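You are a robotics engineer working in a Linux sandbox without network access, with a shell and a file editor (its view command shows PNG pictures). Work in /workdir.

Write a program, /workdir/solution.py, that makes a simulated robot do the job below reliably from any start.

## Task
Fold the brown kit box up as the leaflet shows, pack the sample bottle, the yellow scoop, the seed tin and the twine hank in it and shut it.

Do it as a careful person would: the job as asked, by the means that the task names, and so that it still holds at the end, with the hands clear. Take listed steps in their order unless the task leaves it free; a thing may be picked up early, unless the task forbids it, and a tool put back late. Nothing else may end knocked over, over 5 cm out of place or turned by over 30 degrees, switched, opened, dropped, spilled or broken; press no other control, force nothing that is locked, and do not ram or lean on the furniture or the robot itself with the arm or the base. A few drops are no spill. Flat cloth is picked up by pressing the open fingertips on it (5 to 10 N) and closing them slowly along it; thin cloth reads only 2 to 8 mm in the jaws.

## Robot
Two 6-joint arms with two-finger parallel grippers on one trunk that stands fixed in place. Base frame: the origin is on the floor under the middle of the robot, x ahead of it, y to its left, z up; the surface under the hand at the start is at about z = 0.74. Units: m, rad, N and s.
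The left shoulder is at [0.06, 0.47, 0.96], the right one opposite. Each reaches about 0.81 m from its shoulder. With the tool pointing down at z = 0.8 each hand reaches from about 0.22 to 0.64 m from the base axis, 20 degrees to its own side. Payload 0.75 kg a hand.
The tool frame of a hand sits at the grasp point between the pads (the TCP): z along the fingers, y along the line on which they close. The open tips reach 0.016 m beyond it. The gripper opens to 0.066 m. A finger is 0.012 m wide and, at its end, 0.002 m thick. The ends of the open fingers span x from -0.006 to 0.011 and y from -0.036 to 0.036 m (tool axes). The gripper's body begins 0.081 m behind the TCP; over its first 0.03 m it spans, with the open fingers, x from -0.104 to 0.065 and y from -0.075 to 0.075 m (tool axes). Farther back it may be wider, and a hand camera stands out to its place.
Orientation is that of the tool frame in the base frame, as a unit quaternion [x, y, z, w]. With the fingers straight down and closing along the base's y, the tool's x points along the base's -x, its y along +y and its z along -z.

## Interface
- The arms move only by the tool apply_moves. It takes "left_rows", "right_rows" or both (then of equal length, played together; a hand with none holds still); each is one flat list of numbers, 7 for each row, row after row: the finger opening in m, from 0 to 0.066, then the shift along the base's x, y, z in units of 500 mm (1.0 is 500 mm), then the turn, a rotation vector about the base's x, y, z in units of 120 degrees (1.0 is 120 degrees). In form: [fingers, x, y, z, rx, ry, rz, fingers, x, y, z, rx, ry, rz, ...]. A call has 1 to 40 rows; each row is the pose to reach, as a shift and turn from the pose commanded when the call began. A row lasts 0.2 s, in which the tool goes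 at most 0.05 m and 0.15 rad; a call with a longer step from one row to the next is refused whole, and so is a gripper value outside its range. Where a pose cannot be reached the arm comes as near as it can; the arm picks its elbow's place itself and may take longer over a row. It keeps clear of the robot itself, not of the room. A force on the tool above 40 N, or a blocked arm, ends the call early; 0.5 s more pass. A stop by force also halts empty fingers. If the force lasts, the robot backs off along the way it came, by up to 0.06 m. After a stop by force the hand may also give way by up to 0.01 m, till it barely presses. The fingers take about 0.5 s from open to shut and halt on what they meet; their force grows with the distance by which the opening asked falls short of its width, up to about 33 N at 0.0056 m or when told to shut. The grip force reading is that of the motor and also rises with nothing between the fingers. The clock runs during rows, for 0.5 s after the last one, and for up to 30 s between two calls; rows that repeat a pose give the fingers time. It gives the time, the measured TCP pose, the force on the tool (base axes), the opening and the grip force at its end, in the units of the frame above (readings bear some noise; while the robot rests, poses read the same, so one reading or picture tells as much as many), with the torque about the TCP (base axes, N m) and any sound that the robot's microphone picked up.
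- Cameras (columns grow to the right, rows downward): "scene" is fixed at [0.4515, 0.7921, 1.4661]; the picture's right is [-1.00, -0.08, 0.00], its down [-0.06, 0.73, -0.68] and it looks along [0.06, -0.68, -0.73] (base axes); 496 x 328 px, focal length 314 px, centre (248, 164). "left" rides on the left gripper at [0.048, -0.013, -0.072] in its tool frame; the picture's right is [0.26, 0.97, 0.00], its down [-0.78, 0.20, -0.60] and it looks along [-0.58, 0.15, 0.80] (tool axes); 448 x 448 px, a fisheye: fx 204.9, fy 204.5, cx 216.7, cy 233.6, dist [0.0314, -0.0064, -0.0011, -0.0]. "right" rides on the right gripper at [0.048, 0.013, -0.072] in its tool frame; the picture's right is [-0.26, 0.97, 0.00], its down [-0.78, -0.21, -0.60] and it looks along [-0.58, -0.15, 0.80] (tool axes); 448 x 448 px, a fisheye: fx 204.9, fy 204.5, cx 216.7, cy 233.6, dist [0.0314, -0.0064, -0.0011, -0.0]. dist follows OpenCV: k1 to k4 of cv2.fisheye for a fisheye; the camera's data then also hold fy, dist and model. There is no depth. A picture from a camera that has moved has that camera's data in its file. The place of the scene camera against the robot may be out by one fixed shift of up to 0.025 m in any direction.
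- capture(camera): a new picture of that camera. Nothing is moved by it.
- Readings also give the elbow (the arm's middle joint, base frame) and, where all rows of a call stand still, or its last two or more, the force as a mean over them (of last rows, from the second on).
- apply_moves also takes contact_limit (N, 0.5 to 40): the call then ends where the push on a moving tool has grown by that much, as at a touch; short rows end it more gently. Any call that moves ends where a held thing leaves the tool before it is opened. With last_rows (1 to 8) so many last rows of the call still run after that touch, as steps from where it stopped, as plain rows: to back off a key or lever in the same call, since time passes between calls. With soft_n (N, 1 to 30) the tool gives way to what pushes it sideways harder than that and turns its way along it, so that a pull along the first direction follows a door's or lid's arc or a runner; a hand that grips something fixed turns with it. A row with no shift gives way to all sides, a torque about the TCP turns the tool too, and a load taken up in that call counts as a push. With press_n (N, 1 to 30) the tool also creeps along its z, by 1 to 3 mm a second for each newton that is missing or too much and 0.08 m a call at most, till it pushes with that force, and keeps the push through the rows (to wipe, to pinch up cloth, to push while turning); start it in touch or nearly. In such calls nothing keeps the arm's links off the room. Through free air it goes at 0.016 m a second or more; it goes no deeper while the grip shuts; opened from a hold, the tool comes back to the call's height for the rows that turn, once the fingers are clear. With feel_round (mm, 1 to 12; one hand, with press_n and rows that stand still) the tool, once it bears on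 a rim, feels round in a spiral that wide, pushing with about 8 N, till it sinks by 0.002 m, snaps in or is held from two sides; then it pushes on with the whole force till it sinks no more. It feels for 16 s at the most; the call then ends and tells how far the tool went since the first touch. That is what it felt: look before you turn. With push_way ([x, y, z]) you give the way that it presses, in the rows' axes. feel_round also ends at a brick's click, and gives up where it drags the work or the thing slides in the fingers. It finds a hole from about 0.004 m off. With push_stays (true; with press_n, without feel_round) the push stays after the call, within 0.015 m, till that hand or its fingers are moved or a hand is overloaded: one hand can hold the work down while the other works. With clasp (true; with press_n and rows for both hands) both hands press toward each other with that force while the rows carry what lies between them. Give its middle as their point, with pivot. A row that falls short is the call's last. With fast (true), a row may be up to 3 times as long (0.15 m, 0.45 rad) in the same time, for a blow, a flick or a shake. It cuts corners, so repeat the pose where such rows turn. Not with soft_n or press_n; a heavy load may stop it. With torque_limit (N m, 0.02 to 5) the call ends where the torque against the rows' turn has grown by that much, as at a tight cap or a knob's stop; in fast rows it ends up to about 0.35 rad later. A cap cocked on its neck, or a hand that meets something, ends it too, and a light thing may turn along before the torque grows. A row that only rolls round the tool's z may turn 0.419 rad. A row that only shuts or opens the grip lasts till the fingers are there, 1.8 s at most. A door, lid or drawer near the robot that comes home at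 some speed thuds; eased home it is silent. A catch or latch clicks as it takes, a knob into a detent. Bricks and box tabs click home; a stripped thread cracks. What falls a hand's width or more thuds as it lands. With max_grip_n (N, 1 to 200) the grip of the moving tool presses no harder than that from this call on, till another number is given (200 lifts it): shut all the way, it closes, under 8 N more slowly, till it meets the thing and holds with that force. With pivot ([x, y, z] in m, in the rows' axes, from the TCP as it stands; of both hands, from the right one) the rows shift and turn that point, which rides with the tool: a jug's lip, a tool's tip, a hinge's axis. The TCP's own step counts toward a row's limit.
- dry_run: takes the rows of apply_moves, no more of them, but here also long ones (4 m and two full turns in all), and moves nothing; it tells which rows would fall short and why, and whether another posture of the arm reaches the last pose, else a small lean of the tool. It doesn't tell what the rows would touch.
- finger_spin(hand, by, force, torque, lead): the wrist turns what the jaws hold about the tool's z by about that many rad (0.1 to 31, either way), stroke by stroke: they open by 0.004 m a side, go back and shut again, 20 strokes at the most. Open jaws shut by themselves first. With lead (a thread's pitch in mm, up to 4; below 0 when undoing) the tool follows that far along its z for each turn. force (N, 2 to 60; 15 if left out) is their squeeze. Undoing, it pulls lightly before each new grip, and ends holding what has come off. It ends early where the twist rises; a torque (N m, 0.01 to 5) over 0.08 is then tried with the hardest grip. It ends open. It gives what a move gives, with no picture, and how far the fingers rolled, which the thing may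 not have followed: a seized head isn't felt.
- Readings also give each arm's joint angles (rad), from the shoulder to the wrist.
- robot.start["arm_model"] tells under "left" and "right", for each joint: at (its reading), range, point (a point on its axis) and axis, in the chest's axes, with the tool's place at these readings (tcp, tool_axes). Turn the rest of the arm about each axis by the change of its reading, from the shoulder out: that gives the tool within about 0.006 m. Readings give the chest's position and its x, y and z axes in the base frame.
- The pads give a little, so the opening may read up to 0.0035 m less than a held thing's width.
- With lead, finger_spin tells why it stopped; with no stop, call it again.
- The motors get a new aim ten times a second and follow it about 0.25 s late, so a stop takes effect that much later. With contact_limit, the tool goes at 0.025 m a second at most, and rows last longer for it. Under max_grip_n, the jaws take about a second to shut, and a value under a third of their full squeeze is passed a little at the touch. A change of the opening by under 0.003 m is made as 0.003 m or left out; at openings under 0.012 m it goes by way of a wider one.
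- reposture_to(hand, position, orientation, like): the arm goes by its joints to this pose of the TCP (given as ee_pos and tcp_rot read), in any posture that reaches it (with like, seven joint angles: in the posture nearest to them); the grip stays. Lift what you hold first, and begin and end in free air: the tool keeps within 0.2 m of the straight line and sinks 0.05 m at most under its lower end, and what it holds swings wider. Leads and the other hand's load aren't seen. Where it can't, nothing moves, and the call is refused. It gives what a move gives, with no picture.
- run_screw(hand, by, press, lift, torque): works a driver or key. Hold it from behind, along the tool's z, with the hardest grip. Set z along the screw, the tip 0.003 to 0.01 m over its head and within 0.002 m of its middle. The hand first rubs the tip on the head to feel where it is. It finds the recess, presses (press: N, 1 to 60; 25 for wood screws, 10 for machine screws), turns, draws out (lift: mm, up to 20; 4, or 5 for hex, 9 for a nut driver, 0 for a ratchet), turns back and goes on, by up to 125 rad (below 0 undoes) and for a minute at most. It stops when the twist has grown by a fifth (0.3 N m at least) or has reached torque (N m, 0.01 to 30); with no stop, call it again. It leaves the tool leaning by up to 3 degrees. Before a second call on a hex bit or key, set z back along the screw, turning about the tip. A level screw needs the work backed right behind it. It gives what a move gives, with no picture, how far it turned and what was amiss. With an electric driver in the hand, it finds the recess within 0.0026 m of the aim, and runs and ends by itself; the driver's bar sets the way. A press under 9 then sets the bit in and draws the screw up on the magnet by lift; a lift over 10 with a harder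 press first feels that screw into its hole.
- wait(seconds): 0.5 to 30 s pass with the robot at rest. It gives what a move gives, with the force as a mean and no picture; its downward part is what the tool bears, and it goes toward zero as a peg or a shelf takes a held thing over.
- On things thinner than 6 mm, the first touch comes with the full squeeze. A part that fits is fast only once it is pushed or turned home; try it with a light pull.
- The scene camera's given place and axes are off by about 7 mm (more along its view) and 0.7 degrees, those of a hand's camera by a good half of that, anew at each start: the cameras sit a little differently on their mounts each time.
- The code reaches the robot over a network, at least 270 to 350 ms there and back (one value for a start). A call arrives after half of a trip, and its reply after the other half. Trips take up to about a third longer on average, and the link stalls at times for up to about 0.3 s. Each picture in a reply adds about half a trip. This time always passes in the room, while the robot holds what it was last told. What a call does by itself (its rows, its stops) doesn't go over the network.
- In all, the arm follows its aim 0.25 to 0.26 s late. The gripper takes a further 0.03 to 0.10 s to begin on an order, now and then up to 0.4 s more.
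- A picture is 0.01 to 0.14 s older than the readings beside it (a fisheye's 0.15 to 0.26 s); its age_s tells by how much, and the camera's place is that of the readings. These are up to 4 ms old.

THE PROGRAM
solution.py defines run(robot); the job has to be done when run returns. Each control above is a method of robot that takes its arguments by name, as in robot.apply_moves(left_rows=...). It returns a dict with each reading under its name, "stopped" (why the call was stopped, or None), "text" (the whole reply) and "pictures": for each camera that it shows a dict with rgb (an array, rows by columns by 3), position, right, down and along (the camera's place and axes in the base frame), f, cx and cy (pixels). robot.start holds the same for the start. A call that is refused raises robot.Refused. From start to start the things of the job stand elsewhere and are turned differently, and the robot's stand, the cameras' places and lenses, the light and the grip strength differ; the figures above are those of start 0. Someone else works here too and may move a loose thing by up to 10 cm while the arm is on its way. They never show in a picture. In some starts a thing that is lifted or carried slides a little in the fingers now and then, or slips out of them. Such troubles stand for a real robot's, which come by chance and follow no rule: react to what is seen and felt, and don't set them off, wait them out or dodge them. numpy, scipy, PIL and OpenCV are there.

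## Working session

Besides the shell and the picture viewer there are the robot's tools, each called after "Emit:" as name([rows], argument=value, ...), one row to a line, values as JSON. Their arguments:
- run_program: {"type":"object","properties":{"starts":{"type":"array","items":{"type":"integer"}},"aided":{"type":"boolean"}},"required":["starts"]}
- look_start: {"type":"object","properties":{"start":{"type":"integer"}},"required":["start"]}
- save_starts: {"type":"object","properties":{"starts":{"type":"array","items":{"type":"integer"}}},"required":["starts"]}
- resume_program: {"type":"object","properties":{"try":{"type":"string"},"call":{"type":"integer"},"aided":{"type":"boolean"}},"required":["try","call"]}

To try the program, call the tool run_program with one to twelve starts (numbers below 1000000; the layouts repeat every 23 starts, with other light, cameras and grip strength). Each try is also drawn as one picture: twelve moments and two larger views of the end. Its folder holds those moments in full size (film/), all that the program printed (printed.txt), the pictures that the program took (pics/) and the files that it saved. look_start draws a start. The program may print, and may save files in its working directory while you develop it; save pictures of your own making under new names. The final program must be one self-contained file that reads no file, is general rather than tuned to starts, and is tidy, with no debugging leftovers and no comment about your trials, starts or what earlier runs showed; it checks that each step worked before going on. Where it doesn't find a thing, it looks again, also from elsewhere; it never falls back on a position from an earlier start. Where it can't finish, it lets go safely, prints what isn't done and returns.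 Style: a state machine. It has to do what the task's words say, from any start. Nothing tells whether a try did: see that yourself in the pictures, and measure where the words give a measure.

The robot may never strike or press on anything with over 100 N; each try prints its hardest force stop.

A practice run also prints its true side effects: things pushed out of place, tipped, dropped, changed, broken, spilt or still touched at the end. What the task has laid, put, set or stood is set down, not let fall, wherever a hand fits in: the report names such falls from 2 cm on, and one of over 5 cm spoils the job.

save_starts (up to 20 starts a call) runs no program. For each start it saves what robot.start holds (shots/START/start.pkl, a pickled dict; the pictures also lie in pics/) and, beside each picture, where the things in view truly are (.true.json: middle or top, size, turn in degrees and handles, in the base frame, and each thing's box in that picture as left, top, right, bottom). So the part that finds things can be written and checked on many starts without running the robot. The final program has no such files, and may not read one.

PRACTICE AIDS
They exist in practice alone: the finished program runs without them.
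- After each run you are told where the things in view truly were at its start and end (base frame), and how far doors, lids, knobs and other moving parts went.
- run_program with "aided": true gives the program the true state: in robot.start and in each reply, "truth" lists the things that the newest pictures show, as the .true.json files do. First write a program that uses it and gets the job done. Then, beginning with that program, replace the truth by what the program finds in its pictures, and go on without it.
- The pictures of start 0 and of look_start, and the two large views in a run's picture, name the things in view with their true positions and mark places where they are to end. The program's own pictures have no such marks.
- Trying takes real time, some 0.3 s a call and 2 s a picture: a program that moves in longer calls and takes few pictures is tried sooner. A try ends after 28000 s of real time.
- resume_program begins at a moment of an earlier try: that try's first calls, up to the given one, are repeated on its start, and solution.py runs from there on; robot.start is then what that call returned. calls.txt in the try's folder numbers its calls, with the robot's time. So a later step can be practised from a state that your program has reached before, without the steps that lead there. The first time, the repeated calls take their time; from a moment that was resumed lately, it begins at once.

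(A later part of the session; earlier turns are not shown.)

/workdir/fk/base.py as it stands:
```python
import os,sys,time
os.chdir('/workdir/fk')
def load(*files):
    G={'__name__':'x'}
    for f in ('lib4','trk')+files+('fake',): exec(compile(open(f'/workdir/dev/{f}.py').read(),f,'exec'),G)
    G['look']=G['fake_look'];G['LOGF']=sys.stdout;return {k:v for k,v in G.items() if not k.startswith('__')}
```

```bash
cd /workdir; cat fk/n3.py; cat fk/n1.py; cat fk/new.py; cat dev/h2.py; cat dev/g9.py
```

```text
# one fold_up from given sets under several conditions; prints the set reached
import sys,itertools,io,contextlib;sys.path.insert(0,'/workdir/fk')
from new import *
from multiprocessing import Pool
OLDN={'right side':'sideR','right wing':'wingR','flap':'flap','front':'front'}
def one(a):
    P,name,s0,M,mut,(c,yaw)=a
    with contextlib.redirect_stdout(io.StringIO()):
        G=make(f'p{os.getpid()}',c=c,yaw=yaw,M=M,mut=mut,sets={OLDN[name]:s0})
        G['PP'].update(P);F=G['FOLDS'];F[name]=F[name]._replace(**{k:v for k,v in P.items() if k in F[name]._fields})
        job=G['Job'](G['Tap'](G['fake']));cell=job.cell;G['CELL'].append(cell);cell.look(cell.left);c0=cell.box.centre
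        cell.left.unsure=False;cell.left.error=np.radians([0,0,0,*P.get('err',(0,0)),0])*(1 if mut>0.6 else -1);cell.left.command=G['fake'].A['left']['cmd'][0]*1000,G['fake'].A['left']['cmd'][1]
        try: G['Pinch'](cell,name).fold_up()
        except G['Trouble'] as t: return '  T'
    return f"{cell.box[name]:3.0f}"+('!' if G['fake'].stops else ' '),abs(cell.box.centre-c0),G['fake'].d.time
def study(sets,name='right side',s0=(0,14,24,38),places=(((0.48,0.25),72),((0.48,0.30),115))):
    with Pool(2) as pool:
        for P in sets:
            r=pool.map(one,[(P,name,s,M,mut,pl) for s in s0 for M,mut,pl in ((1.0,0.55,places[0]),(1.3,0.55,places[1]),(1.3,0.75,places[0]))])
            print('|'.join(''.join(x[0] for x in r[i:i+3]) for i in range(0,len(r),3)),f'slide{np.mean([x[1] for x in r if len(x[0])>1]):.0f} t{np.mean([x[2] for x in r if len(x[0])>1]):.0f}',P,flush=True)
if __name__=='__main__': exec(sys.argv[1])
import sys;sys.path.insert(0,'/workdir/fk')
from new import *
k=int(sys.argv[1]);c,yaw=[((0.42,0.25),30),((0.35,0.2),-100),((0.48,0.3),170),((0.3,0.15),80)][k%4]
G=make(k,c=c,yaw=yaw,M=[1.0,1.3][k//4%2])
G['run'](G['fake'])
print(open('out.txt').read())
# runs the final-form program on the replica; the tracker is replaced by the truth
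import os,sys,glob,re
sys.path.insert(0,'/workdir/fk')
from base import load
OLD=load()
import numpy as np
class Refused(Exception): pass
class F2(OLD['Fake']):
    Refused=Refused
    def reply(s,stop=None):
        r=super().reply(stop)
        if s.clicked and not getattr(s,'told',0): s.told=1;r['text']+='\nheard: click, click'
        r['truth']=[dict(t,name=t['name'] if t['name']=='brown kit box' else t['name']) for t in r['truth']]
        return r
def make(tag='',extra=(),board=(450-250j,0),**kw):
    G={'__name__':'new'}
    os.makedirs(f'/workdir/fk/w{tag}',exist_ok=True);os.chdir(f'/workdir/fk/w{tag}')
    for f in sorted(glob.glob('/workdir/src/[a-g]_*.py'))+['/workdir/src/z_dev.py',*extra]: exec(compile(open(f).read(),f,'exec'),G)
    Cell,TRUE,TR=G['Cell'],G['TRUE'],G['TR']
    def look(s,*arms,search=None):
        s.robot.capture(camera=arms[0].name);b=TRUE['brown kit box'];box=s.box
        box.x[:2]=np.array(b['centre'][:2])*1000;box.x[5]+=G['wrap'](b['yaw']-box.x[5]);box.doubts={}
        now=G['truth']()
        for k,a in now.items(): box.x[6+G['NUMBER'][k]]=a
        S=G['SAID'];ch=[f"{G['short'](k)}={a:.0f}" for k,a in now.items() if abs(a-S.get(k,0))>2.5];S.update(now)
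        G['det'](f" # {G['who']()} {box.centre.real:.0f},{box.centre.imag:.0f},{G['wrap'](box.yaw):.0f} t{b['tilt']}",*ch,s.robot.r.contacts())
        return True
    Cell.look=Cell.glance=look
    Cell.view=lambda s,arm:s.mounts.setdefault(arm,0)
    G['find_board']=lambda cell:G['Board'](*board)
    G['fake']=F2(**kw)
    return G
def poke(B,x,P,H=0,V=0,n=1,tilt=44,g=0.03,sign=1):
    """The right hand's lower tip at P (from the back hinge), pushing backward; the other tip is above it."""
    c,Rb=B.frame();u=Rb[:,1];t=rad(tilt);Z=u*math.sin(t)-UP*math.cos(t);Y=sign*(u*math.cos(t)+UP*math.sin(t));R=np.array([np.cross(Y,Z),Y,Z]).T
    arm=R@[0.0047,-sign*g/2,0.016];F=u*H-UP*V;return W(B,(x,66.5+P[0],P[1]))-arm,R,g,n,np.r_[F,np.cross(arm,F)]
def lowtip(B,sign=1):
    q,R=B.true('right');c,Rb=B.frame();return Rb.T@(q+R@[0.0047,-sign*B.last['right_gripper_width']/2,0.016]-c)*1000
def flappt(b,slope,th,c,off=1.5): l=180-b-slope;return lidpt(b,l,122.8,0)+c*dirn(b+l+th)+off*dirn(b+l+th-90)
onflap=flappt
def backstop(B,x,u,z,H=0,n=1,lean=28,sign=1):
    c,Rb=B.frame();e=Rb[:,1];t=rad(lean);Z=-e*math.sin(t)-UP*math.cos(t);X=sign*(e*math.cos(t)-UP*math.sin(t));R=np.array([X,np.cross(Z,X),Z]).T
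    arm=R@[0.0047-5.1*sign/1000,0,0.016];F=-e*H;return W(B,(x,66.5+u,z))-arm,R,0.066,n,np.r_[F,np.cross(arm,F)]
def shut(B,p,h='left',x0=-45,x1=25,S=103,c=21,N=14,FW=9,Y=-52.5):
    cam=pick_cam(B,h,(x0,66.5),(0,1),[(130,120,0,66),(130,20,0,66),(-60,120,0,66),(-40,50,-30,66),(-60,50,0,50)]);K=crease(B,(x0,66.5),(0,1),cam);b0,l0=angle(B,'back'),angle(B,'lid');f0=angle(B,'flap');log('cam',cam)
    def go(tag,way,right=None,cal=False,**k):
        ok=B.move(**k,**({h:way+[HOLD]} if way else {}),**({'right':right+[HOLD]} if right else {}));B.cap('scene',tag);rep(B,h,K,tag,cal)
        if right: log('    right',lowtip(B).round(1),force(B,'right'))
        if not ok: raise Stop(tag)
    def corner(b,out=0,up=0):
        t=min(0,b+l0+f0-100);e=np.interp(b+l0,[45,78],[124.3-S+6,124.3-S]);return outer(K,lidpt(b,l0,124.3)+(e-up)*dirn(t-90)+out*dirn(t),t,66,2*(out==0))
    def on(l,t=0,s=S,V=2,n=1,g=66): return outer(K,lidpt(88,l,s),t,g,2*math.cos(rad(l)),V*math.sin(rad(l)),n=n)
    def now():
        look(B,'right','flap');b=angle(B,'back');s=180-b-angle(B,'lid');th=angle(B,'flap');t=lowtip(B)[1:]-[66.5,0]
        cc=(t-flappt(b,s,th,0))@dirn(180-s+th);log(f'    b{b:.0f} s{s:.1f} th{th:.1f} c{cc:.1f} tip',(flappt(b,s,th,35)+[66.5,0]).round(1));return b,s,th,cc
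    push=lambda th:FW*np.clip((th-f0)/(94-f0),0,1.05)
    def shift(d,th,n=1,V=2):
        w=poke(B,0,(0,0),push(th),V);Rb=B.frame()[1];return B.A['right'].pose[0]+(Rb[:,1]*d[0]+UP*d[1])/1000,B.A['right'].pose[1],0.03,n,w[4]
    def both(tag,steps,V=2):
        q,R=B.A[h].pose;e=B.frame()[1][:,1]/1000;back=lambda d:min(d[1],0)*0.33
        go(tag,[(q+e*(back(d)-d[0]),R,0.066,1,backstop(B,0,0,0,push(th)+1)[4]) for d,th in steps],[shift((back(d),d[1]),th,V=V) for d,th in steps])
    travel(B,h,*corner(b0,12,85)[:3]);look(B,h,'lid');K=crease(B,(x0,66.5),(0,1),cam)
    try:
        go('back',[corner(b0,12,85),corner(b0,12)]+[corner(b) for b in np.linspace(b0,85,6)],v=0.02)
        go('l64',[on(l,t) for l,t in ((max(l0,10),-2),(20,-6),(32,-14),(45,-26),(56,-32))],v=0.016)
        B.pinned=None;go('away',None,[slanted(p,44,n=3),slanted(p,44,up=0.004),slanted(p-B.frame()[1][:,1]*0.04,44,up=0.02),poke(B,x1,(-172,100))]);go('l64',[on(65,-32,n=3)])
        b,s,th,_=now();P=onflap(b,s,th,c);s1=min(s-3,25)
        go('land',None,[poke(B,x1,(-165,P[1]+14),n=2),poke(B,x1,P+[-5,12],n=2),poke(B,x1,P,n=2),poke(B,x1,onflap(b,s1,th+6,c),1,2,n=3)],v=0.016);now()
        q,R=B.true(h);sign=max((1,-1),key=lambda s:-abs(ik(h,*backstop(B,x1,20,30,sign=s)[:2])[5]-B.A[h].q[5]));e=B.frame()[1][:,1]
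        go('lift',[(q+(UP*0.03+e*0.012),R,None,3),(q+UP*0.03+e*0.1,R)]);travel(B,h,*backstop(B,x1,28,90,sign=sign)[:3]);b,s,th,_=now()
        go('behind',[backstop(B,x1,20,26,sign=sign),backstop(B,x1,6,26,sign=sign,n=3)]);stop=B.A[h].pose
        for s1,th1 in ((22,74),(20.5,88),(19,None),(18.5,None),(18.5,None),(18.5,None)):
            b,s,th,cc=now();cc=np.clip(cc,14,30)
            if th1 is None:
                if flappt(b,s,th,35)[0]+66.5>Y-2.5 and s<21: break
                th1=min(np.arange(80,108.),key=lambda th:abs(flappt(b,s1,th,35)[0]+66.5-Y))
            fs=np.linspace(0,1,5)[1:];both(f'bend{th1}',[(onflap(b,s+(s1-s)*f,th+(th1-th)*f,cc)-onflap(b,s,th,cc),th+(th1-th)*f) for f in fs])
        else: b,s,th,cc=now()
        s1=min(np.arange(8,18,0.5),key=lambda k:abs(flappt(b,k,th+k-s,cc)[1]-50));both('in',[(flappt(b,s+(s1-s)*f,th+(s1-s)*f,cc)-flappt(b,s,th,cc),th+(s1-s)*f) for f in np.linspace(0,1,6)[1:]],3);now()
        go('let',[B.A[h].pose+(0.066,4,np.zeros(6))],[shift((-4,0),0,4,4)]);b,s,th,cc=now()
        go('out',[backstop(B,x1,28,35,sign=sign),backstop(B,x1,28,100,sign=sign)]);b,s,th,cc=now()
        if s>14.5: raise Stop()
        K=crease(B,(x0,66.5),(0,1),cam);flat=lambda s,V,n=1:outer(K,lidpt(86,94-s,100),-25,2,0,V,n=n)
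        travel(B,h,*flat(s+16,0)[:3]);go('down',[flat(s,2),flat(0,10,8)]);go('out',None,[poke(B,x1,lowtip(B)[1:]-[66.5+45,-40],tilt=36)]);go('off',[flat(0,0,3),flat(8,0,3)])
    except Stop: pass
    B.repost('right',np.array([0.35,-0.3,0.95]),DOWN);q,R=B.true(h);B.move(**{h:[(q+UP*0.12,R),HOLD]});B.r.wait(seconds=10);B.cap('scene');B.said={};rep(B,h,None,'free')
PINX=30;OPT={}
def job(B):
    h='left';B.cap('scene');p,R=B.true(h);B.repost(h,np.array([0.45,0.36,0.92]),R);rep(B,h,None,'top',1)
    SPOTS['flap']=((30,232.5),(0,1),35);p=pin(B,(PINX,-63,46),N=14,tilt=44,g=0.03)
    if angle(B,'flap')<35: do_fold(B,'flap',TT=9,N=13)
    back_up(B,top=84);shut(B,p,**OPT)
def lidpt(b,l,s,off=1.5): return np.array([0,1.5])+43.2*dirn(b)+s*dirn(b+l)+off*dirn(b+l-90)
def back_up(B,h='left',top=54,x0=20):
    cam=pick_cam(B,h,(x0,66.5),(0,1),[(166,50,0,30),(150,80,25,0),(100,135,50,0)]);K=crease(B,(x0,66.5),(0,1),cam);f=angle(B,'flap')
    def at(th,g,up=0,n=1,T=0):
        p=lidpt(th,0,122.8,0)+(14+up)*dirn(th+f);return K.pose(p[0],p[1],th+f-90,g,side=0,n=n,T=T)
    travel(B,h,*at(0,30,45)[:3]);look(B,h,'flap');K=crease(B,(x0,66.5),(0,1),cam)
    B.move(v=0.016,opts=dict(max_grip_n=15),**{h:[at(0,30,45),at(0,30),at(0,0,n=2),HOLD]});w=grip(B,h)
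    B.move(v=0.016,**{h:[at(th,0,T=min(th/3,3)) for th in np.linspace(5,top,8)]+[HOLD]});rep(B,h,K,f'up {w}');low=0.58*top-12
    B.move(v=0.016,opts=dict(max_grip_n=200),**{h:[at(th,0) for th in np.linspace(top,low,4)]+[at(low,30,n=2),at(low,30,45),HOLD]});B.T['back wall']={'now':15};B.T['lid']={'now':0};B.cap('scene');rep(B,h,K,'free',1)
def shut(B,release,h='left',x0=-30,S=75):
    cam=pick_cam(B,h,(x0,66.5),(0,1),[(130,120,0,66),(130,20,0,66),(-60,120,0,66),(-40,50,-20,66),(-120,50,18,50)]);K=crease(B,(x0,66.5),(0,1),cam);b0,l0=angle(B,'back'),angle(B,'lid');C=lidpt(b0,l0,124.3);e0=min(124.3-S,C[1]-8)
    travel(B,h,*K.pose(C[0]+8,C[1]+45,0,66,side=1)[:3]);look(B,h,'lid');K=crease(B,(x0,66.5),(0,1),cam)
    def go(tag,way,**k):
        ok=B.move(**k,**{h:way+[HOLD]});B.cap('scene',tag);rep(B,h,K,tag)
        if not ok: raise Stop(tag)
    def corner(b):
        P=lidpt(b,l0,124.3);return outer(K,(P[0],P[1]-np.interp(b+l0,[45,78],[e0,124.3-S])),0,66,2)
    def on(l,t=0,g=66,fwd=0,V=2,n=1): return outer(K,lidpt(90,l,S)-[fwd,0],t,g,2*math.cos(rad(l)),V*math.sin(rad(l)),n=n)
    try:
        go('back',[outer(K,(C[0]+8,C[1]-e0),0,66)]+[corner(b) for b in np.linspace(b0,85,8)],v=0.02)
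        go('l45',[on(l,t,fwd=1) for l,t in ((max(l0,10),-2),(20,-6),(32,-12),(45,-20))],v=0.016)
        go('l62',[on(l,-20,fwd=2) for l in (54,62)],v=0.01)
        release();go('l68',[on(l,t,fwd=2,V=3) for l,t in ((64,-8),(66,0),(68,6))],v=0.01)
        tip=K.tips(B,h)[1];l=angle(B,'lid');dz=tip[1]-lidpt(90,l,-tip[0]/math.sin(rad(l)))[1];log('dz',dz);K.o=K.o+UP*dz/1000
        g=lambda l,t,u:(lidpt(90,l,S)[0]-1-u)/math.cos(rad(t))
        go('push',[on(70,6,66,fwd=1,V=3,n=2),on(70,6,g(70,6,-119.5),n=3,fwd=1,V=3)])
        go('in',[on(74,6,g(74,6,-119.5),n=2,fwd=1,V=3),on(78,6,g(78,6,-121),n=2,V=3,fwd=1)])
        if angle(B,'lid')<74: raise Stop()
        go('down',[on(82,4,62,n=2,V=4,fwd=1),on(88,-6,62,n=4,V=5,fwd=2)])
        go('l90',[on(90,-6,62,n=2,V=5,fwd=2)]);go('V',[on(90,-6,62,n=4,V=14,fwd=2)])
        go('off',[on(89,-6,62,n=3,V=0,fwd=2),on(81,-6,62,n=5,V=0)])
        if angle(B,'lid')<84: return
    except Stop: pass
    p,R=B.true(h);B.move(**{h:[(p+UP*0.09,R),HOLD]});B.r.wait(seconds=3);B.cap('scene');rep(B,h,None,'free')
def withdraw(B,p):
    B.pinned=None;u=unit((p-SH['right'])*[1,1,0]);B.move(right=[slanted(p,44,g=0.04,n=3),slanted(p-u*0.006,44,g=0.04,up=0.006),slanted(p-u*0.07,44,g=0.04,up=0.06),HOLD])
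def press_flat(B,name,h='left',N=12):
    S=Flap(B,name);at,out=S.at,S.out;cam=pick_cam(B,h,at,out,[(0,50,0,66),(-55,5,-6,66)]);K=crease(B,at,out,cam);th0=angle(B,name);a=S.L-10
    pt=lambda th,off=1.5:np.array([0,1.5])+a*dirn(th)+off*dirn(th-90);arc=lambda th,P,n=1:outer(K,np.maximum(pt(th),[-99,6]),-6,40,P*math.sin(rad(th)),-P*math.cos(rad(th)),n=n)
    travel(B,h,*outer(K,(pt(th0,8)[0],55),-6,40)[:3]);look(B,h,'press');K=crease(B,at,out,cam);P=lambda th:9*(th-th0)/(165-th0)
    B.move(v=0.01,**{h:[outer(K,pt(th0,8),-6,40)]+[arc(th,P(th)) for th in np.linspace(th0,170,8)]+[arc(176,N+2,3),HOLD]});rep(B,h,K,'flat')
    B.move(v=0.012,**{h:[arc(th,P(th)*0.7) for th in np.linspace(165,102,6)]+[outer(K,pt(100,8),-6,40),outer(K,(pt(100,8)[0],55),-6,40),HOLD]});rep(B,h,K,'free',1)
def job(B):
    h='left';B.cap('scene');p,R=B.true(h);B.repost(h,np.array([0.45,0.36,0.92]),R);rep(B,h,None,'top',1)
    SPOTS['flap']=((30,232.5),(0,1),35);p=pin(B,(45,-63,46),N=13,tilt=44,g=0.04);log('j',B.A['right'].q)
    if angle(B,'flap')<60 and not do_fold(B,'flap',TT=9,N=13): pass
    back_up(B);shut(B,lambda:(withdraw(B,p),B.repost('right',np.array([0.35,-0.3,0.95]),DOWN)))
```

```bash
cd /workdir; echo; cat fk/n2.py; for s in 13 2; do echo == $s; cat runs/067_start$s/out.txt; done
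```

```text
import sys;sys.path.insert(0,'/workdir/fk')
from new import *
G=make('x',c=(0.498,0.293),yaw=171,sets={'sideR':63});globals().update(G)
job=Job(Tap(fake));cell=job.cell;CELL.append(cell);cell.board=Board(450-250j,0);cell.look(cell.left);box=cell.box
print(box.centre,box.yaw,box['right side'])
for facing in(1,-1):
    cut=Section(*FOLDS['right side'][:2],facing,box.centre,box.yaw)
    for a in pinch_reach(cut): print(cell.left.joints_for(a).round(2))
    print(cell.left.margin(pinch_reach(cut)))
print(cell.has_room(np.array([box.centre]),np.array([box.yaw])))
for t in(-20,-40,-60,20,40,60): print(t,cell.plan_carry(box.centre,box.yaw+t) is not None)
== 13
drag  c4 t3+15 
  ! stopped in row 2 (left hand): the force on the tool passed its limit at 49 N (the readings
fold_up right side psi151 r358 c9 t18+61 rs=10 TROUBLE stopped in row 2 (left hand): the force on the tool 
RECOVER stopped in row 2 (left hand): the force on the too
survey  c45 t82+5 
fold_up right side psi152 r368 c49 t86+46 rs=37(+4) 
fold_up right side psi151 r383 c72 t133+31 rs=69 
carry  c86 t164+17 
press_flat right side psi123 r390 c92 t181+23 rs=78(+24) 
carry  c103 t204+12 
fold_up left side psi92 r445 c108 t216+80 ls=38(+19) 
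fold_up left side psi95 r444 c153 t296+25 ls=69 
press_flat left side psi96 r443 c166 t321+23 ls=74(+9) 
press_flat left side psi97 r443 c177 t344+24 
carry  c188 t368+12 
press_flat right side psi91 r442 c193 t380+23 
carry  c204 t404+11 
press_flat left side psi85 r425 c209 t415+26 
carry  c222 t441+14 
hold_down  c227 t455+10 
turn_ear right front ear c233 t465+19 rfe=86 
turn_ear left front ear c240 t484+21 lfe=86 
fold_up inner psi66 r416 c247 t505+52 T=26(+22) I=3(-25) 
fold_up inner psi66 r418 c275 t557+24 T=29(+28) 
fold_up inner psi67 r417 c288 t580+24 T=40(+16) 
fold_up front psi78 r388 c302 t604+35 F=34(+34) 
roll  c319 t639+5 TROUBLE the box does not show where it should
RECOVER the box does not show where it should
survey  c325 t656+2 
carry  c327 t658+15 
hold_down  c332 t673+8 
  ! stopped in row 4 (left hand): the force on the tool passed its limit at 54 N (the readings
roll  c336 t681+29 F=95(-4) T=59(+10) B=3 ls=79 lfe=118(-30) I=14(-8) rfe=118(-31) TROUBLE None
RECOVER None
survey  c352 t713+5 F=54(-6) T=41(+9) B=-0 ls=75 lfe=86 I=9 rfe=86 
  ! stopped in row 4 (left hand): the force on the tool passed its limit at 53 N (the readings
roll  c356 t718+33 F=95(-5) T=54(-11) B=3 ls=78 lfe=117(-30) I=20(+16) rfe=117(-31) TROUBLE None
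RECOVER None
survey  c372 t754+5 F=55 T=41(+6) B=0 ls=81(-8) lfe=86 I=14(-4) rfe=86 
  ! stopped in row 5 (left hand): the force on the tool passed its limit at 56 N (the readings
roll  c376 t758+31 F=93(-8) T=53(-15) lfe=114(-24) I=28(+23) rfe=111(-24) TROUBLE None
RECOVER None
survey  c392 t792+4 F=55 T=41(-32) ls=75 lfe=86 I=22(+33) rfe=86 
roll  c396 t796+48 F=90 T=75(-22) rs=88(-5) ls=88(-7) lfe=90 I=104(-5) rfe=90 
  ! heard: click, click
roll  c418 t843+54 T=80(-34) I=98(+16) 
end t908 F=89 T=80 rs=89 ls=89 lfe=90 I=98 rfe=90
== 2
drag  c4 t4+16 
fold_up left side psi127 r405 c9 t19+46 ls=39(+42) 
  ! stopped in row 2 (left hand): the force on the tool passed its limit at 46 N (the readings
press_flat left side psi126 r408 c32 t66+15 
fold_up left side psi128 r419 c41 t81+28 ls=74(+16) 
carry  c57 t109+15 
fold_up right side psi93 r457 c64 t124+109 rs=20 
fold_up right side psi95 r463 c122 t233+28 rs=36 
fold_up right side psi100 r459 c136 t261+26 rs=60 
carry  c149 t286+12 
  ! stopped in row 5 (left hand): the force on the tool passed its limit at 40 N (the readings
press_flat left side psi83 r502 c154 t298+26 ls=81 
  ! stopped in row 6 (left hand): the force on the tool passed its limit at 44 N (the readings
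press_flat left side psi85 r501 c166 t324+30 ls=84 lfe=-9 lbe=-9 
carry  c180 t354+16 
fold_up right side psi88 r481 c187 t370+21 
fold_up right side psi91 r483 c198 t391+22 rs=64 
press_flat right side psi92 r485 c209 t414+27 rs=83(+13) rbe=-4 rfe=-4 
carry  c221 t440+14 
hold_down  c226 t455+10 
turn_ear right front ear c232 t465+18 rfe=86 
turn_ear left front ear c239 t483+22 lfe=86 
fold_up inner psi67 r426 c246 t506+48 T=9(-12) I=34(+8) 
fold_up inner psi68 r430 c271 t554+22 I=44(+12) 
fold_up front psi75 r412 c283 t576+48 F=46 ls=82 
  ! heard: click, click
  ! stopped in row 4 (left hand): the force on the tool passed its limit at 40 N (the readings
roll  c305 t625+59 F=89(-7) T=81(-26) I=98(+16) rs=89 ls=89 lfe=90 rfe=103(-19) 
end t696 F=89 T=81 I=98 rs=89 rbe=-4 ls=89 lfe=90 lbe=-9 rfe=103
```

```bash
cd /workdir; grep -n "press_flat" runs/067_start13/det.txt | head -40; grep -n -E "trim|sweep|squeeze_home|seat|roll" runs/067_start13/det.txt | head -50
```

```text
100:   c98 press_flat l 54,4,-1 76,4,22 e5 F12/11 g31.6/33/0
101:   c99 press_flat l 37,3,2 71,3,12 e7 F17/12 g35.5/35/4
102:   c100 press_flat l 48,5,-0 72,5,24 e7 F18/11 g34.2/35/0
106:press_flat right side psi123 r390 c92 t181+23 rs=78(+24) 
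178:   c172 press_flat l -79,-1,28 -58,-2,6 e3 F17/17 g29.8/31/0
179:   c173 press_flat l -71,7,14 -39,7,5 e13 F11/10 g33.3/33/1
180:   c174 press_flat l -64,3,29 -41,3,6 e15 F25/21 g32.5/33/0
184:press_flat left side psi96 r443 c166 t321+23 ls=74(+9) 
190:   c183 press_flat l -82,-2,29 -59,-2,6 e5 F22/17 g32.8/35/0
191:   c184 press_flat l -73,8,14 -40,8,5 e15 F10/9 g34.3/33/0
192:   c185 press_flat l -67,5,29 -43,5,6 e12 F27/23 g33.0/33/0
196:press_flat left side psi97 r443 c177 t344+24 
208:   c199 press_flat l 54,7,-0 77,7,24 e7 F17/12 g32.8/34/0
209:   c200 press_flat l 34,6,2 69,6,12 e10 F17/11 g36.0/36/0
210:   c201 press_flat l 41,6,-0 66,6,25 e12 F20/13 g35.5/36/0
214:press_flat right side psi91 r442 c193 t380+23 
228:   c217 press_flat l -76,-2,28 -53,-2,5 e3 F14/13 g31.6/33/0
229:   c218 press_flat l -66,6,13 -32,6,4 e13 F10/8 g35.2/34/1
230:   c219 press_flat l -65,-1,29 -40,-0,5 e13 F23/20 g34.2/34/0
234:press_flat left side psi85 r425 c209 t415+26 
17:   c19 roll_up l 90,6,-1 139,6,15 e6 F27/21 g52.2/46/13
18:   c20 roll_up l 94,9,-1 127,9,25 e9 F18/9 g42.2/43/0
26:   c28 roll_up l 91,6,1 141,6,12 e5 F32/25 g50.8/47/13
27:   c29 roll_up l 96,8,0 133,8,22 e8 F19/11 g43.5/44/0
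35:   c37 roll_up l 94,5,2 141,5,11 e7 F28/23 g48.3/45/12
36:   c38 roll_up l 99,8,1 135,8,23 e9 F16/8 g42.2/42/0
59:   c58 roll_up l 89,6,-1 141,6,12 e5 F27/22 g53.0/45/10
60:   c59 roll_up l 95,9,-1 130,9,20 e8 F15/10 g40.5/41/0
66:   c65 roll_up l 85,6,1 130,5,17 e6 F24/17 g47.3/47/1
68:   c67 roll_up l 87,8,1 123,8,25 e6 F19/9 g43.2/43/0
69:   c68 roll_up l 86,8,2 110,8,30 e1 F28/18 g36.0/32/9
70:   c69 roll_up l 79,7,2 102,7,30 e8 F31/21 g36.4/12/12
80:   c79 roll_up l 124,8,4 79,9,3 e6 F22/18 g44.9/45/1
82:   c81 roll_up l 116,10,13 80,10,2 e5 F19/10 g37.2/37/0
83:   c82 roll_up l 103,11,13 82,11,1 e3 F24/13 g24.7/25/0
84:   c83 roll_up l 90,13,9 82,13,1 e4 F24/7 g10.5/12/2
127:   c123 roll_up l -127,0,16 -87,-0,4 e9 F28/25 g41.8/43/0
128:   c124 roll_up l -114,-1,28 -85,-1,5 e8 F19/17 g36.9/39/0
138:   c134 roll_up l -134,-2,19 -82,-2,4 e7 F30/28 g53.6/46/12
139:   c135 roll_up l -116,-3,30 -84,-3,6 e6 F20/17 g40.6/43/0
149:   c145 roll_up l -137,-1,14 -85,-1,4 e4 F29/28 g52.2/44/10
150:   c146 roll_up l -123,-0,28 -86,-0,7 e4 F23/19 g43.2/41/6
152:   c148 roll_up l -111,3,34 -85,3,7 e6 F23/18 g38.2/38/2
153:   c149 roll_up l -104,4,36 -80,3,7 e4 F31/23 g37.4/23/10
154:   c150 roll_up l -94,2,36 -70,1,7 e7 F28/23 g37.4/5/10
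164:   c159 roll_up l -124,1,7 -80,1,5 e3 F20/16 g43.9/45/0
166:   c161 roll_up l -119,-1,18 -84,-1,6 e5 F21/19 g36.4/37/0
167:   c162 roll_up l -107,-2,22 -84,-2,7 e3 F27/20 g27.5/27/0
168:   c163 roll_up l -86,-1,17 -79,-1,8 e6 F12/12 g12.1/13/0
273:   c261 roll_up l 5,-95,1 4,-149,17 e4 F20/15 g56.4/49/12
274:   c262 roll_up l 7,-99,-0 7,-143,25 e3 F26/23 g50.7/46/10
280:   c268 roll_up l 2,-95,1 2,-152,12 e3 F16/7 g58.0/51/4
281:   c269 roll_up l 6,-98,-2 6,-141,25 e4 F24/24 g51.3/48/4
283:   c271 roll_up l 8,-103,-3 7,-134,32 e7 F18/14 g46.6/44/4
284:   c272 roll_up l 8,-103,-3 7,-133,33 e3 F13/8 g46.1/35/6
294:   c281 roll_up l 1,-99,-0 1,-144,13 e7 F19/3 g46.7/47/1
296:   c283 roll_up l 2,-102,-2 2,-137,21 e4 F22/22 g42.2/44/0
298:   c285 roll_up l 6,-104,-3 5,-129,27 e6 F10/5 g39.4/40/1
309:   c296 roll_up l 1,-97,1 1,-140,10 e4 F18/6 g43.9/44/0
311:   c298 roll_up l 1,-97,-1 1,-132,19 e5 F22/22 g39.9/41/0
312:   c299 roll_up l 4,-98,-1 4,-125,24 e6 F10/6 g36.6/37/0
327:   c313 roll_up l 3,-56,1 2,-94,18 e16 F36/34 g41.8/34/16
328:   c314 roll_up l 7,-47,2 7,-72,31 e14 F25/20 g38.4/34/14
330:   c316 roll_up l 21,-43,7 21,-64,32 e4 F17/16 g32.6/26/13
335:   c320 sweep l 2,-27,97 2,-91,97 e4 F6/3 g63.8/66/0
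336: #92 sweep LOST 439,357,156 d20,25,-1 t0 F=34(+34) T=41(+16) I=5(-6) 0.6s
337:roll  c319 t639+5 TROUBLE the box does not show where it should
355:   c337 sweep l 1,-56,100 2,-122,100 e2 F14/-1 g65.8/66/0
356: #97 sweep  427,341,156 d2,-5,0 t0 0.2s
357:   c339 sweep l -1,-56,19 -1,-122,19 e2 F6/4 g65.8/66/0
```

```bash
cd /workdir; awk '/c396|c397/{f=1} f' runs/067_start13/det.txt | head -70; echo ======; awk '/ c306 /{f=1} f' runs/067_start2/det.txt | head -40
```

```text
   c397 sweep l 1,-38,101 0,-104,100 e2 F4/3 g66.0/66/0
 #112 sweep  424,344,156 d-1,-1,0 t0 T=41(-33) I=22(+27) 0.2s
   c399 sweep l 0,-33,32 0,-99,32 e2 F7/5 g66.0/66/0
   c400 sweep l 1,1,38 1,-65,37 e4 F19/-3 g66.0/66/0
 #113 trim  423,345,156 d-2,-0,0 t2 F=94 T=37(-29) I=21(+28) rfe=108(-22) lfe=105(-16) 0.6s
   c402 trim l -0,2,38 -0,-64,37 e5 F11/-6 g66.0/66/0
   c403 sweep l 1,-34,93 1,-68,36 e3 F13/7 g66.0/66/0
 #114 trim  426,345,157 d1,-0,1 t3 T=37(-29) I=21(+25) rfe=108(-22) lfe=105(-16) 0.7s
   c405 trim l 3,-34,94 3,-67,37 e2 F13/4 g66.0/66/0
   c406 sweep l 2,-49,71 2,-68,37 e1 F14/6 g38.6/38/0
   c407 sweep l 3,-38,55 2,-74,45 e12 F17/12 g38.2/39/0
 #115 trim  420,341,156 d-5,-4,-0 t0 F=92(-11) T=40(+12) I=50(-9) rfe=98(-12) ls=80(-8) lfe=105(-16) 7.6s
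   c409 trim l -2,-35,53 -3,-72,43 e7 F13/9 g38.8/39/0
   c410 sweep l 2,-43,20 2,-72,20 e8 F12/9 g28.6/29/4
 #116 trim  422,338,157 d-3,-7,1 t0 F=91(-8) T=86(-31) I=61(+34) rs=89(-11) rfe=93(-7) ls=89(-15) lfe=93(-4) 1.4s
   c412 trim l 5,-45,18 4,-74,18 e10 F9/5 g28.7/29/4
   c413 sweep l 5,-54,17 4,-74,17 e7 F17/16 g19.7/0/30
   c414 squeeze_home l 2,-48,6 1,-74,7 e5 F32/32 g26.5/27/4
   c415 squeeze_home l 1,-66,6 0,-74,7 e4 F12/10 g8.8/0/10
   c416 roll l 1,-45,25 0,-95,29 e0 F10/-8 g50.0/50/0
   c417 roll l 2,-24,105 1,-90,105 e5 F11/-5 g66.0/66/0
 #117 roll  430,344,156 d3,-0,0 t0 T=75(-22) I=104(-5) rfe=90 ls=88(-7) lfe=90 1.8s
roll  c396 t796+48 F=90 T=75(-22) rs=88(-5) ls=88(-7) lfe=90 I=104(-5) rfe=90 
   c419 sweep l -1,-8,103 -1,-74,103 e3 F7/5 g66.0/66/0
 #118 sweep  429,345,156 d2,1,0 t0 T=75(-22) ls=88(-7) 0.2s
   c421 sweep l 1,-9,37 0,-75,38 e2 F7/6 g66.0/66/0
   c422 sweep l 1,1,36 0,-65,36 e5 F7/-0 g66.0/66/0
 #119 trim  430,344,156 d3,0,0 t0 T=75(-23) ls=88(-7) 0.6s
   c424 trim l 2,1,36 1,-65,36 e5 F7/-0 g66.0/66/0
   c425 sweep l 2,-34,94 2,-67,37 e3 F12/5 g66.0/66/0
 #120 trim  431,344,156 d5,-0,0 t5 F=91(-13) T=75(-22) 0.7s
   c427 trim l 2,-34,94 2,-67,37 e3 F9/4 g66.0/66/0
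   c428 sweep l 1,-47,71 1,-67,38 e3 F13/6 g38.2/38/2
   c429 sweep l 4,-28,43 4,-65,32 e5 F22/-4 g38.9/39/4
 #121 trim LOST 431,344,157 d5,-0,1 t4 F=91(-13) T=75(-22) 5.8s
   c431 trim l 4,-28,43 4,-65,33 e5 F18/-6 g38.4/39/2
   c432 sweep l 5,-37,21 5,-65,20 e7 F10/0 g28.6/29/1
 #122 trim  428,343,157 d2,-1,1 t0 T=75(-30) 1.2s
   c434 trim l 3,-39,20 3,-67,20 e7 F8/-4 g28.6/29/1
   c435 sweep l 3,-58,18 3,-67,19 e4 F16/4 g8.3/0/25
   c436 seat l -0,-59,20 -1,-125,20 e2 F19/1 g66.0/66/0
   c437 seat l -4,-53,18 47,-66,58 e2 F13/1 g66.0/66/1
   c438 seat l -5,-53,20 46,-66,60 e3 F17/1 g66.0/66/0
  ! heard: click, click
   c439 seat l -9,-54,21 48,-67,51 e6 F19/11 g66.0/66/1
   c440 seat l -6,-28,81 54,-42,102 e2 F17/-4 g66.0/66/0
   c441 roll l -2,-21,112 -3,-87,111 e2 F16/-3 g66.0/66/0
 #123 roll  432,342,155 d-2,-4,0 t1 F=89(-7) T=80(-34) I=98(+16) 1.8s
roll  c418 t843+54 T=80(-34) I=98(+16) 
   c443 rise l 4,-20,109 5,-86,109 e2 F16/-3 g66.0/66/0
   c445 rise r -29,248,74 23,248,74 e2 F9/-9 g52.0/52/0
end t908 F=89 T=80 rs=89 ls=89 lfe=90 I=98 rfe=90
======
   c306 sweep l 1,-43,102 1,-109,102 e3 F6/6 g65.9/66/0
 #87 sweep  445,332,154 d-0,-1,1 t0 T=10(-8) I=44(+8) 0.1s
   c308 sweep l 1,-44,24 1,-110,24 e1 F5/4 g65.9/66/0
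   c309 sweep l 1,-1,35 1,-67,35 e4 F14/-5 g66.0/66/0
 #88 trim  444,332,154 d-1,-1,1 t3 F=92 T=10(-7) I=44(+8) rfe=103(-19) lfe=105(-19) 0.4s
   c311 trim l 1,-1,36 1,-67,35 e3 F11/-7 g66.0/66/0
   c312 sweep l -0,-37,94 -0,-71,38 e1 F11/5 g66.0/66/0
 #89 trim  446,334,154 d2,1,1 t4 T=10(-6) rfe=103(-19) lfe=102(-16) 0.6s
   c314 trim l 1,-35,94 0,-68,37 e2 F6/4 g66.0/66/0
   c315 sweep l 1,-49,72 1,-68,39 e2 F12/6 g38.2/38/0
   c316 sweep l 2,-31,46 2,-67,35 e3 F12/3 g37.9/39/0
 #90 trim  447,331,155 d3,-2,2 t0 T=20(+25) I=81(-22) B=0 rfe=103(-19) lfe=101(-15) 1.4s
   c318 trim l 5,-33,45 4,-70,35 e2 F11/2 g38.2/39/0
   c319 sweep l 3,-40,28 3,-70,28 e2 F19/19 g29.6/29/3
 #91 trim  436,324,154 d-9,-8,1 t0 F=91(-18) T=24(+18) I=110(-5) rfe=103(-19) lfe=91(-5) lbe=-9(+9) 3.7s
   c321 trim l -1,-50,21 -1,-80,21 e6 F12/11 g30.4/29/4
   c322 sweep l -1,-67,14 -1,-80,15 e5 F10/7 g13.0/0/14
   c323 seat l -3,-72,13 -2,-138,13 e5 F15/-0 g66.0/66/0
   c324 seat l -7,-64,12 41,-76,56 e2 F17/1 g66.0/66/0
   c325 seat l -8,-64,13 40,-74,56 e2 F14/1 g66.0/66/0
   c326 seat l -9,-65,11 47,-74,45 e3 F16/6 g66.0/66/0
   c327 seat l -9,-65,9 46,-74,43 e3 F28/25 g66.0/66/0
  ! heard: click, click
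  ! stopped in row 4 (left hand): the force on the tool passed its limit at 40 N (the readings
   c329 press_again r -10,232,7 19,233,8 e1 F20/18 g29.9/30/1
   c329 seat l -10,-64,9 46,-73,43 e0 F10/4 g66.0/66/0
   c330 seat l -17,-37,82 44,-49,103 e11 F16/-3 g66.0/66/0
   c331 roll l -18,-37,107 43,-49,128 e11 F8/-8 g66.0/66/0
   c333 roll l -3,-28,104 -3,-94,104 e6 F7/-6 g66.0/66/0
 #92 roll  449,329,153 d-0,-3,1 t1 F=89(-7) T=81(-26) I=98(+16) rs=89 rfe=103(-19) ls=89 lbe=-9(+9) 3.2s
roll  c305 t625+59 F=89(-7) T=81(-26) I=98(+16) rs=89 ls=89 lfe=90 rfe=103(-19) 
   c335 rise l 6,-19,106 7,-85,108 e5 F11/-6 g66.0/66/0
   c337 rise r -14,242,75 38,244,75 e3 F9/-9 g51.6/52/0
end t696 F=89 T=81 I=98 rs=89 rbe=-4 ls=89 lfe=90 lbe=-9 rfe=103
```

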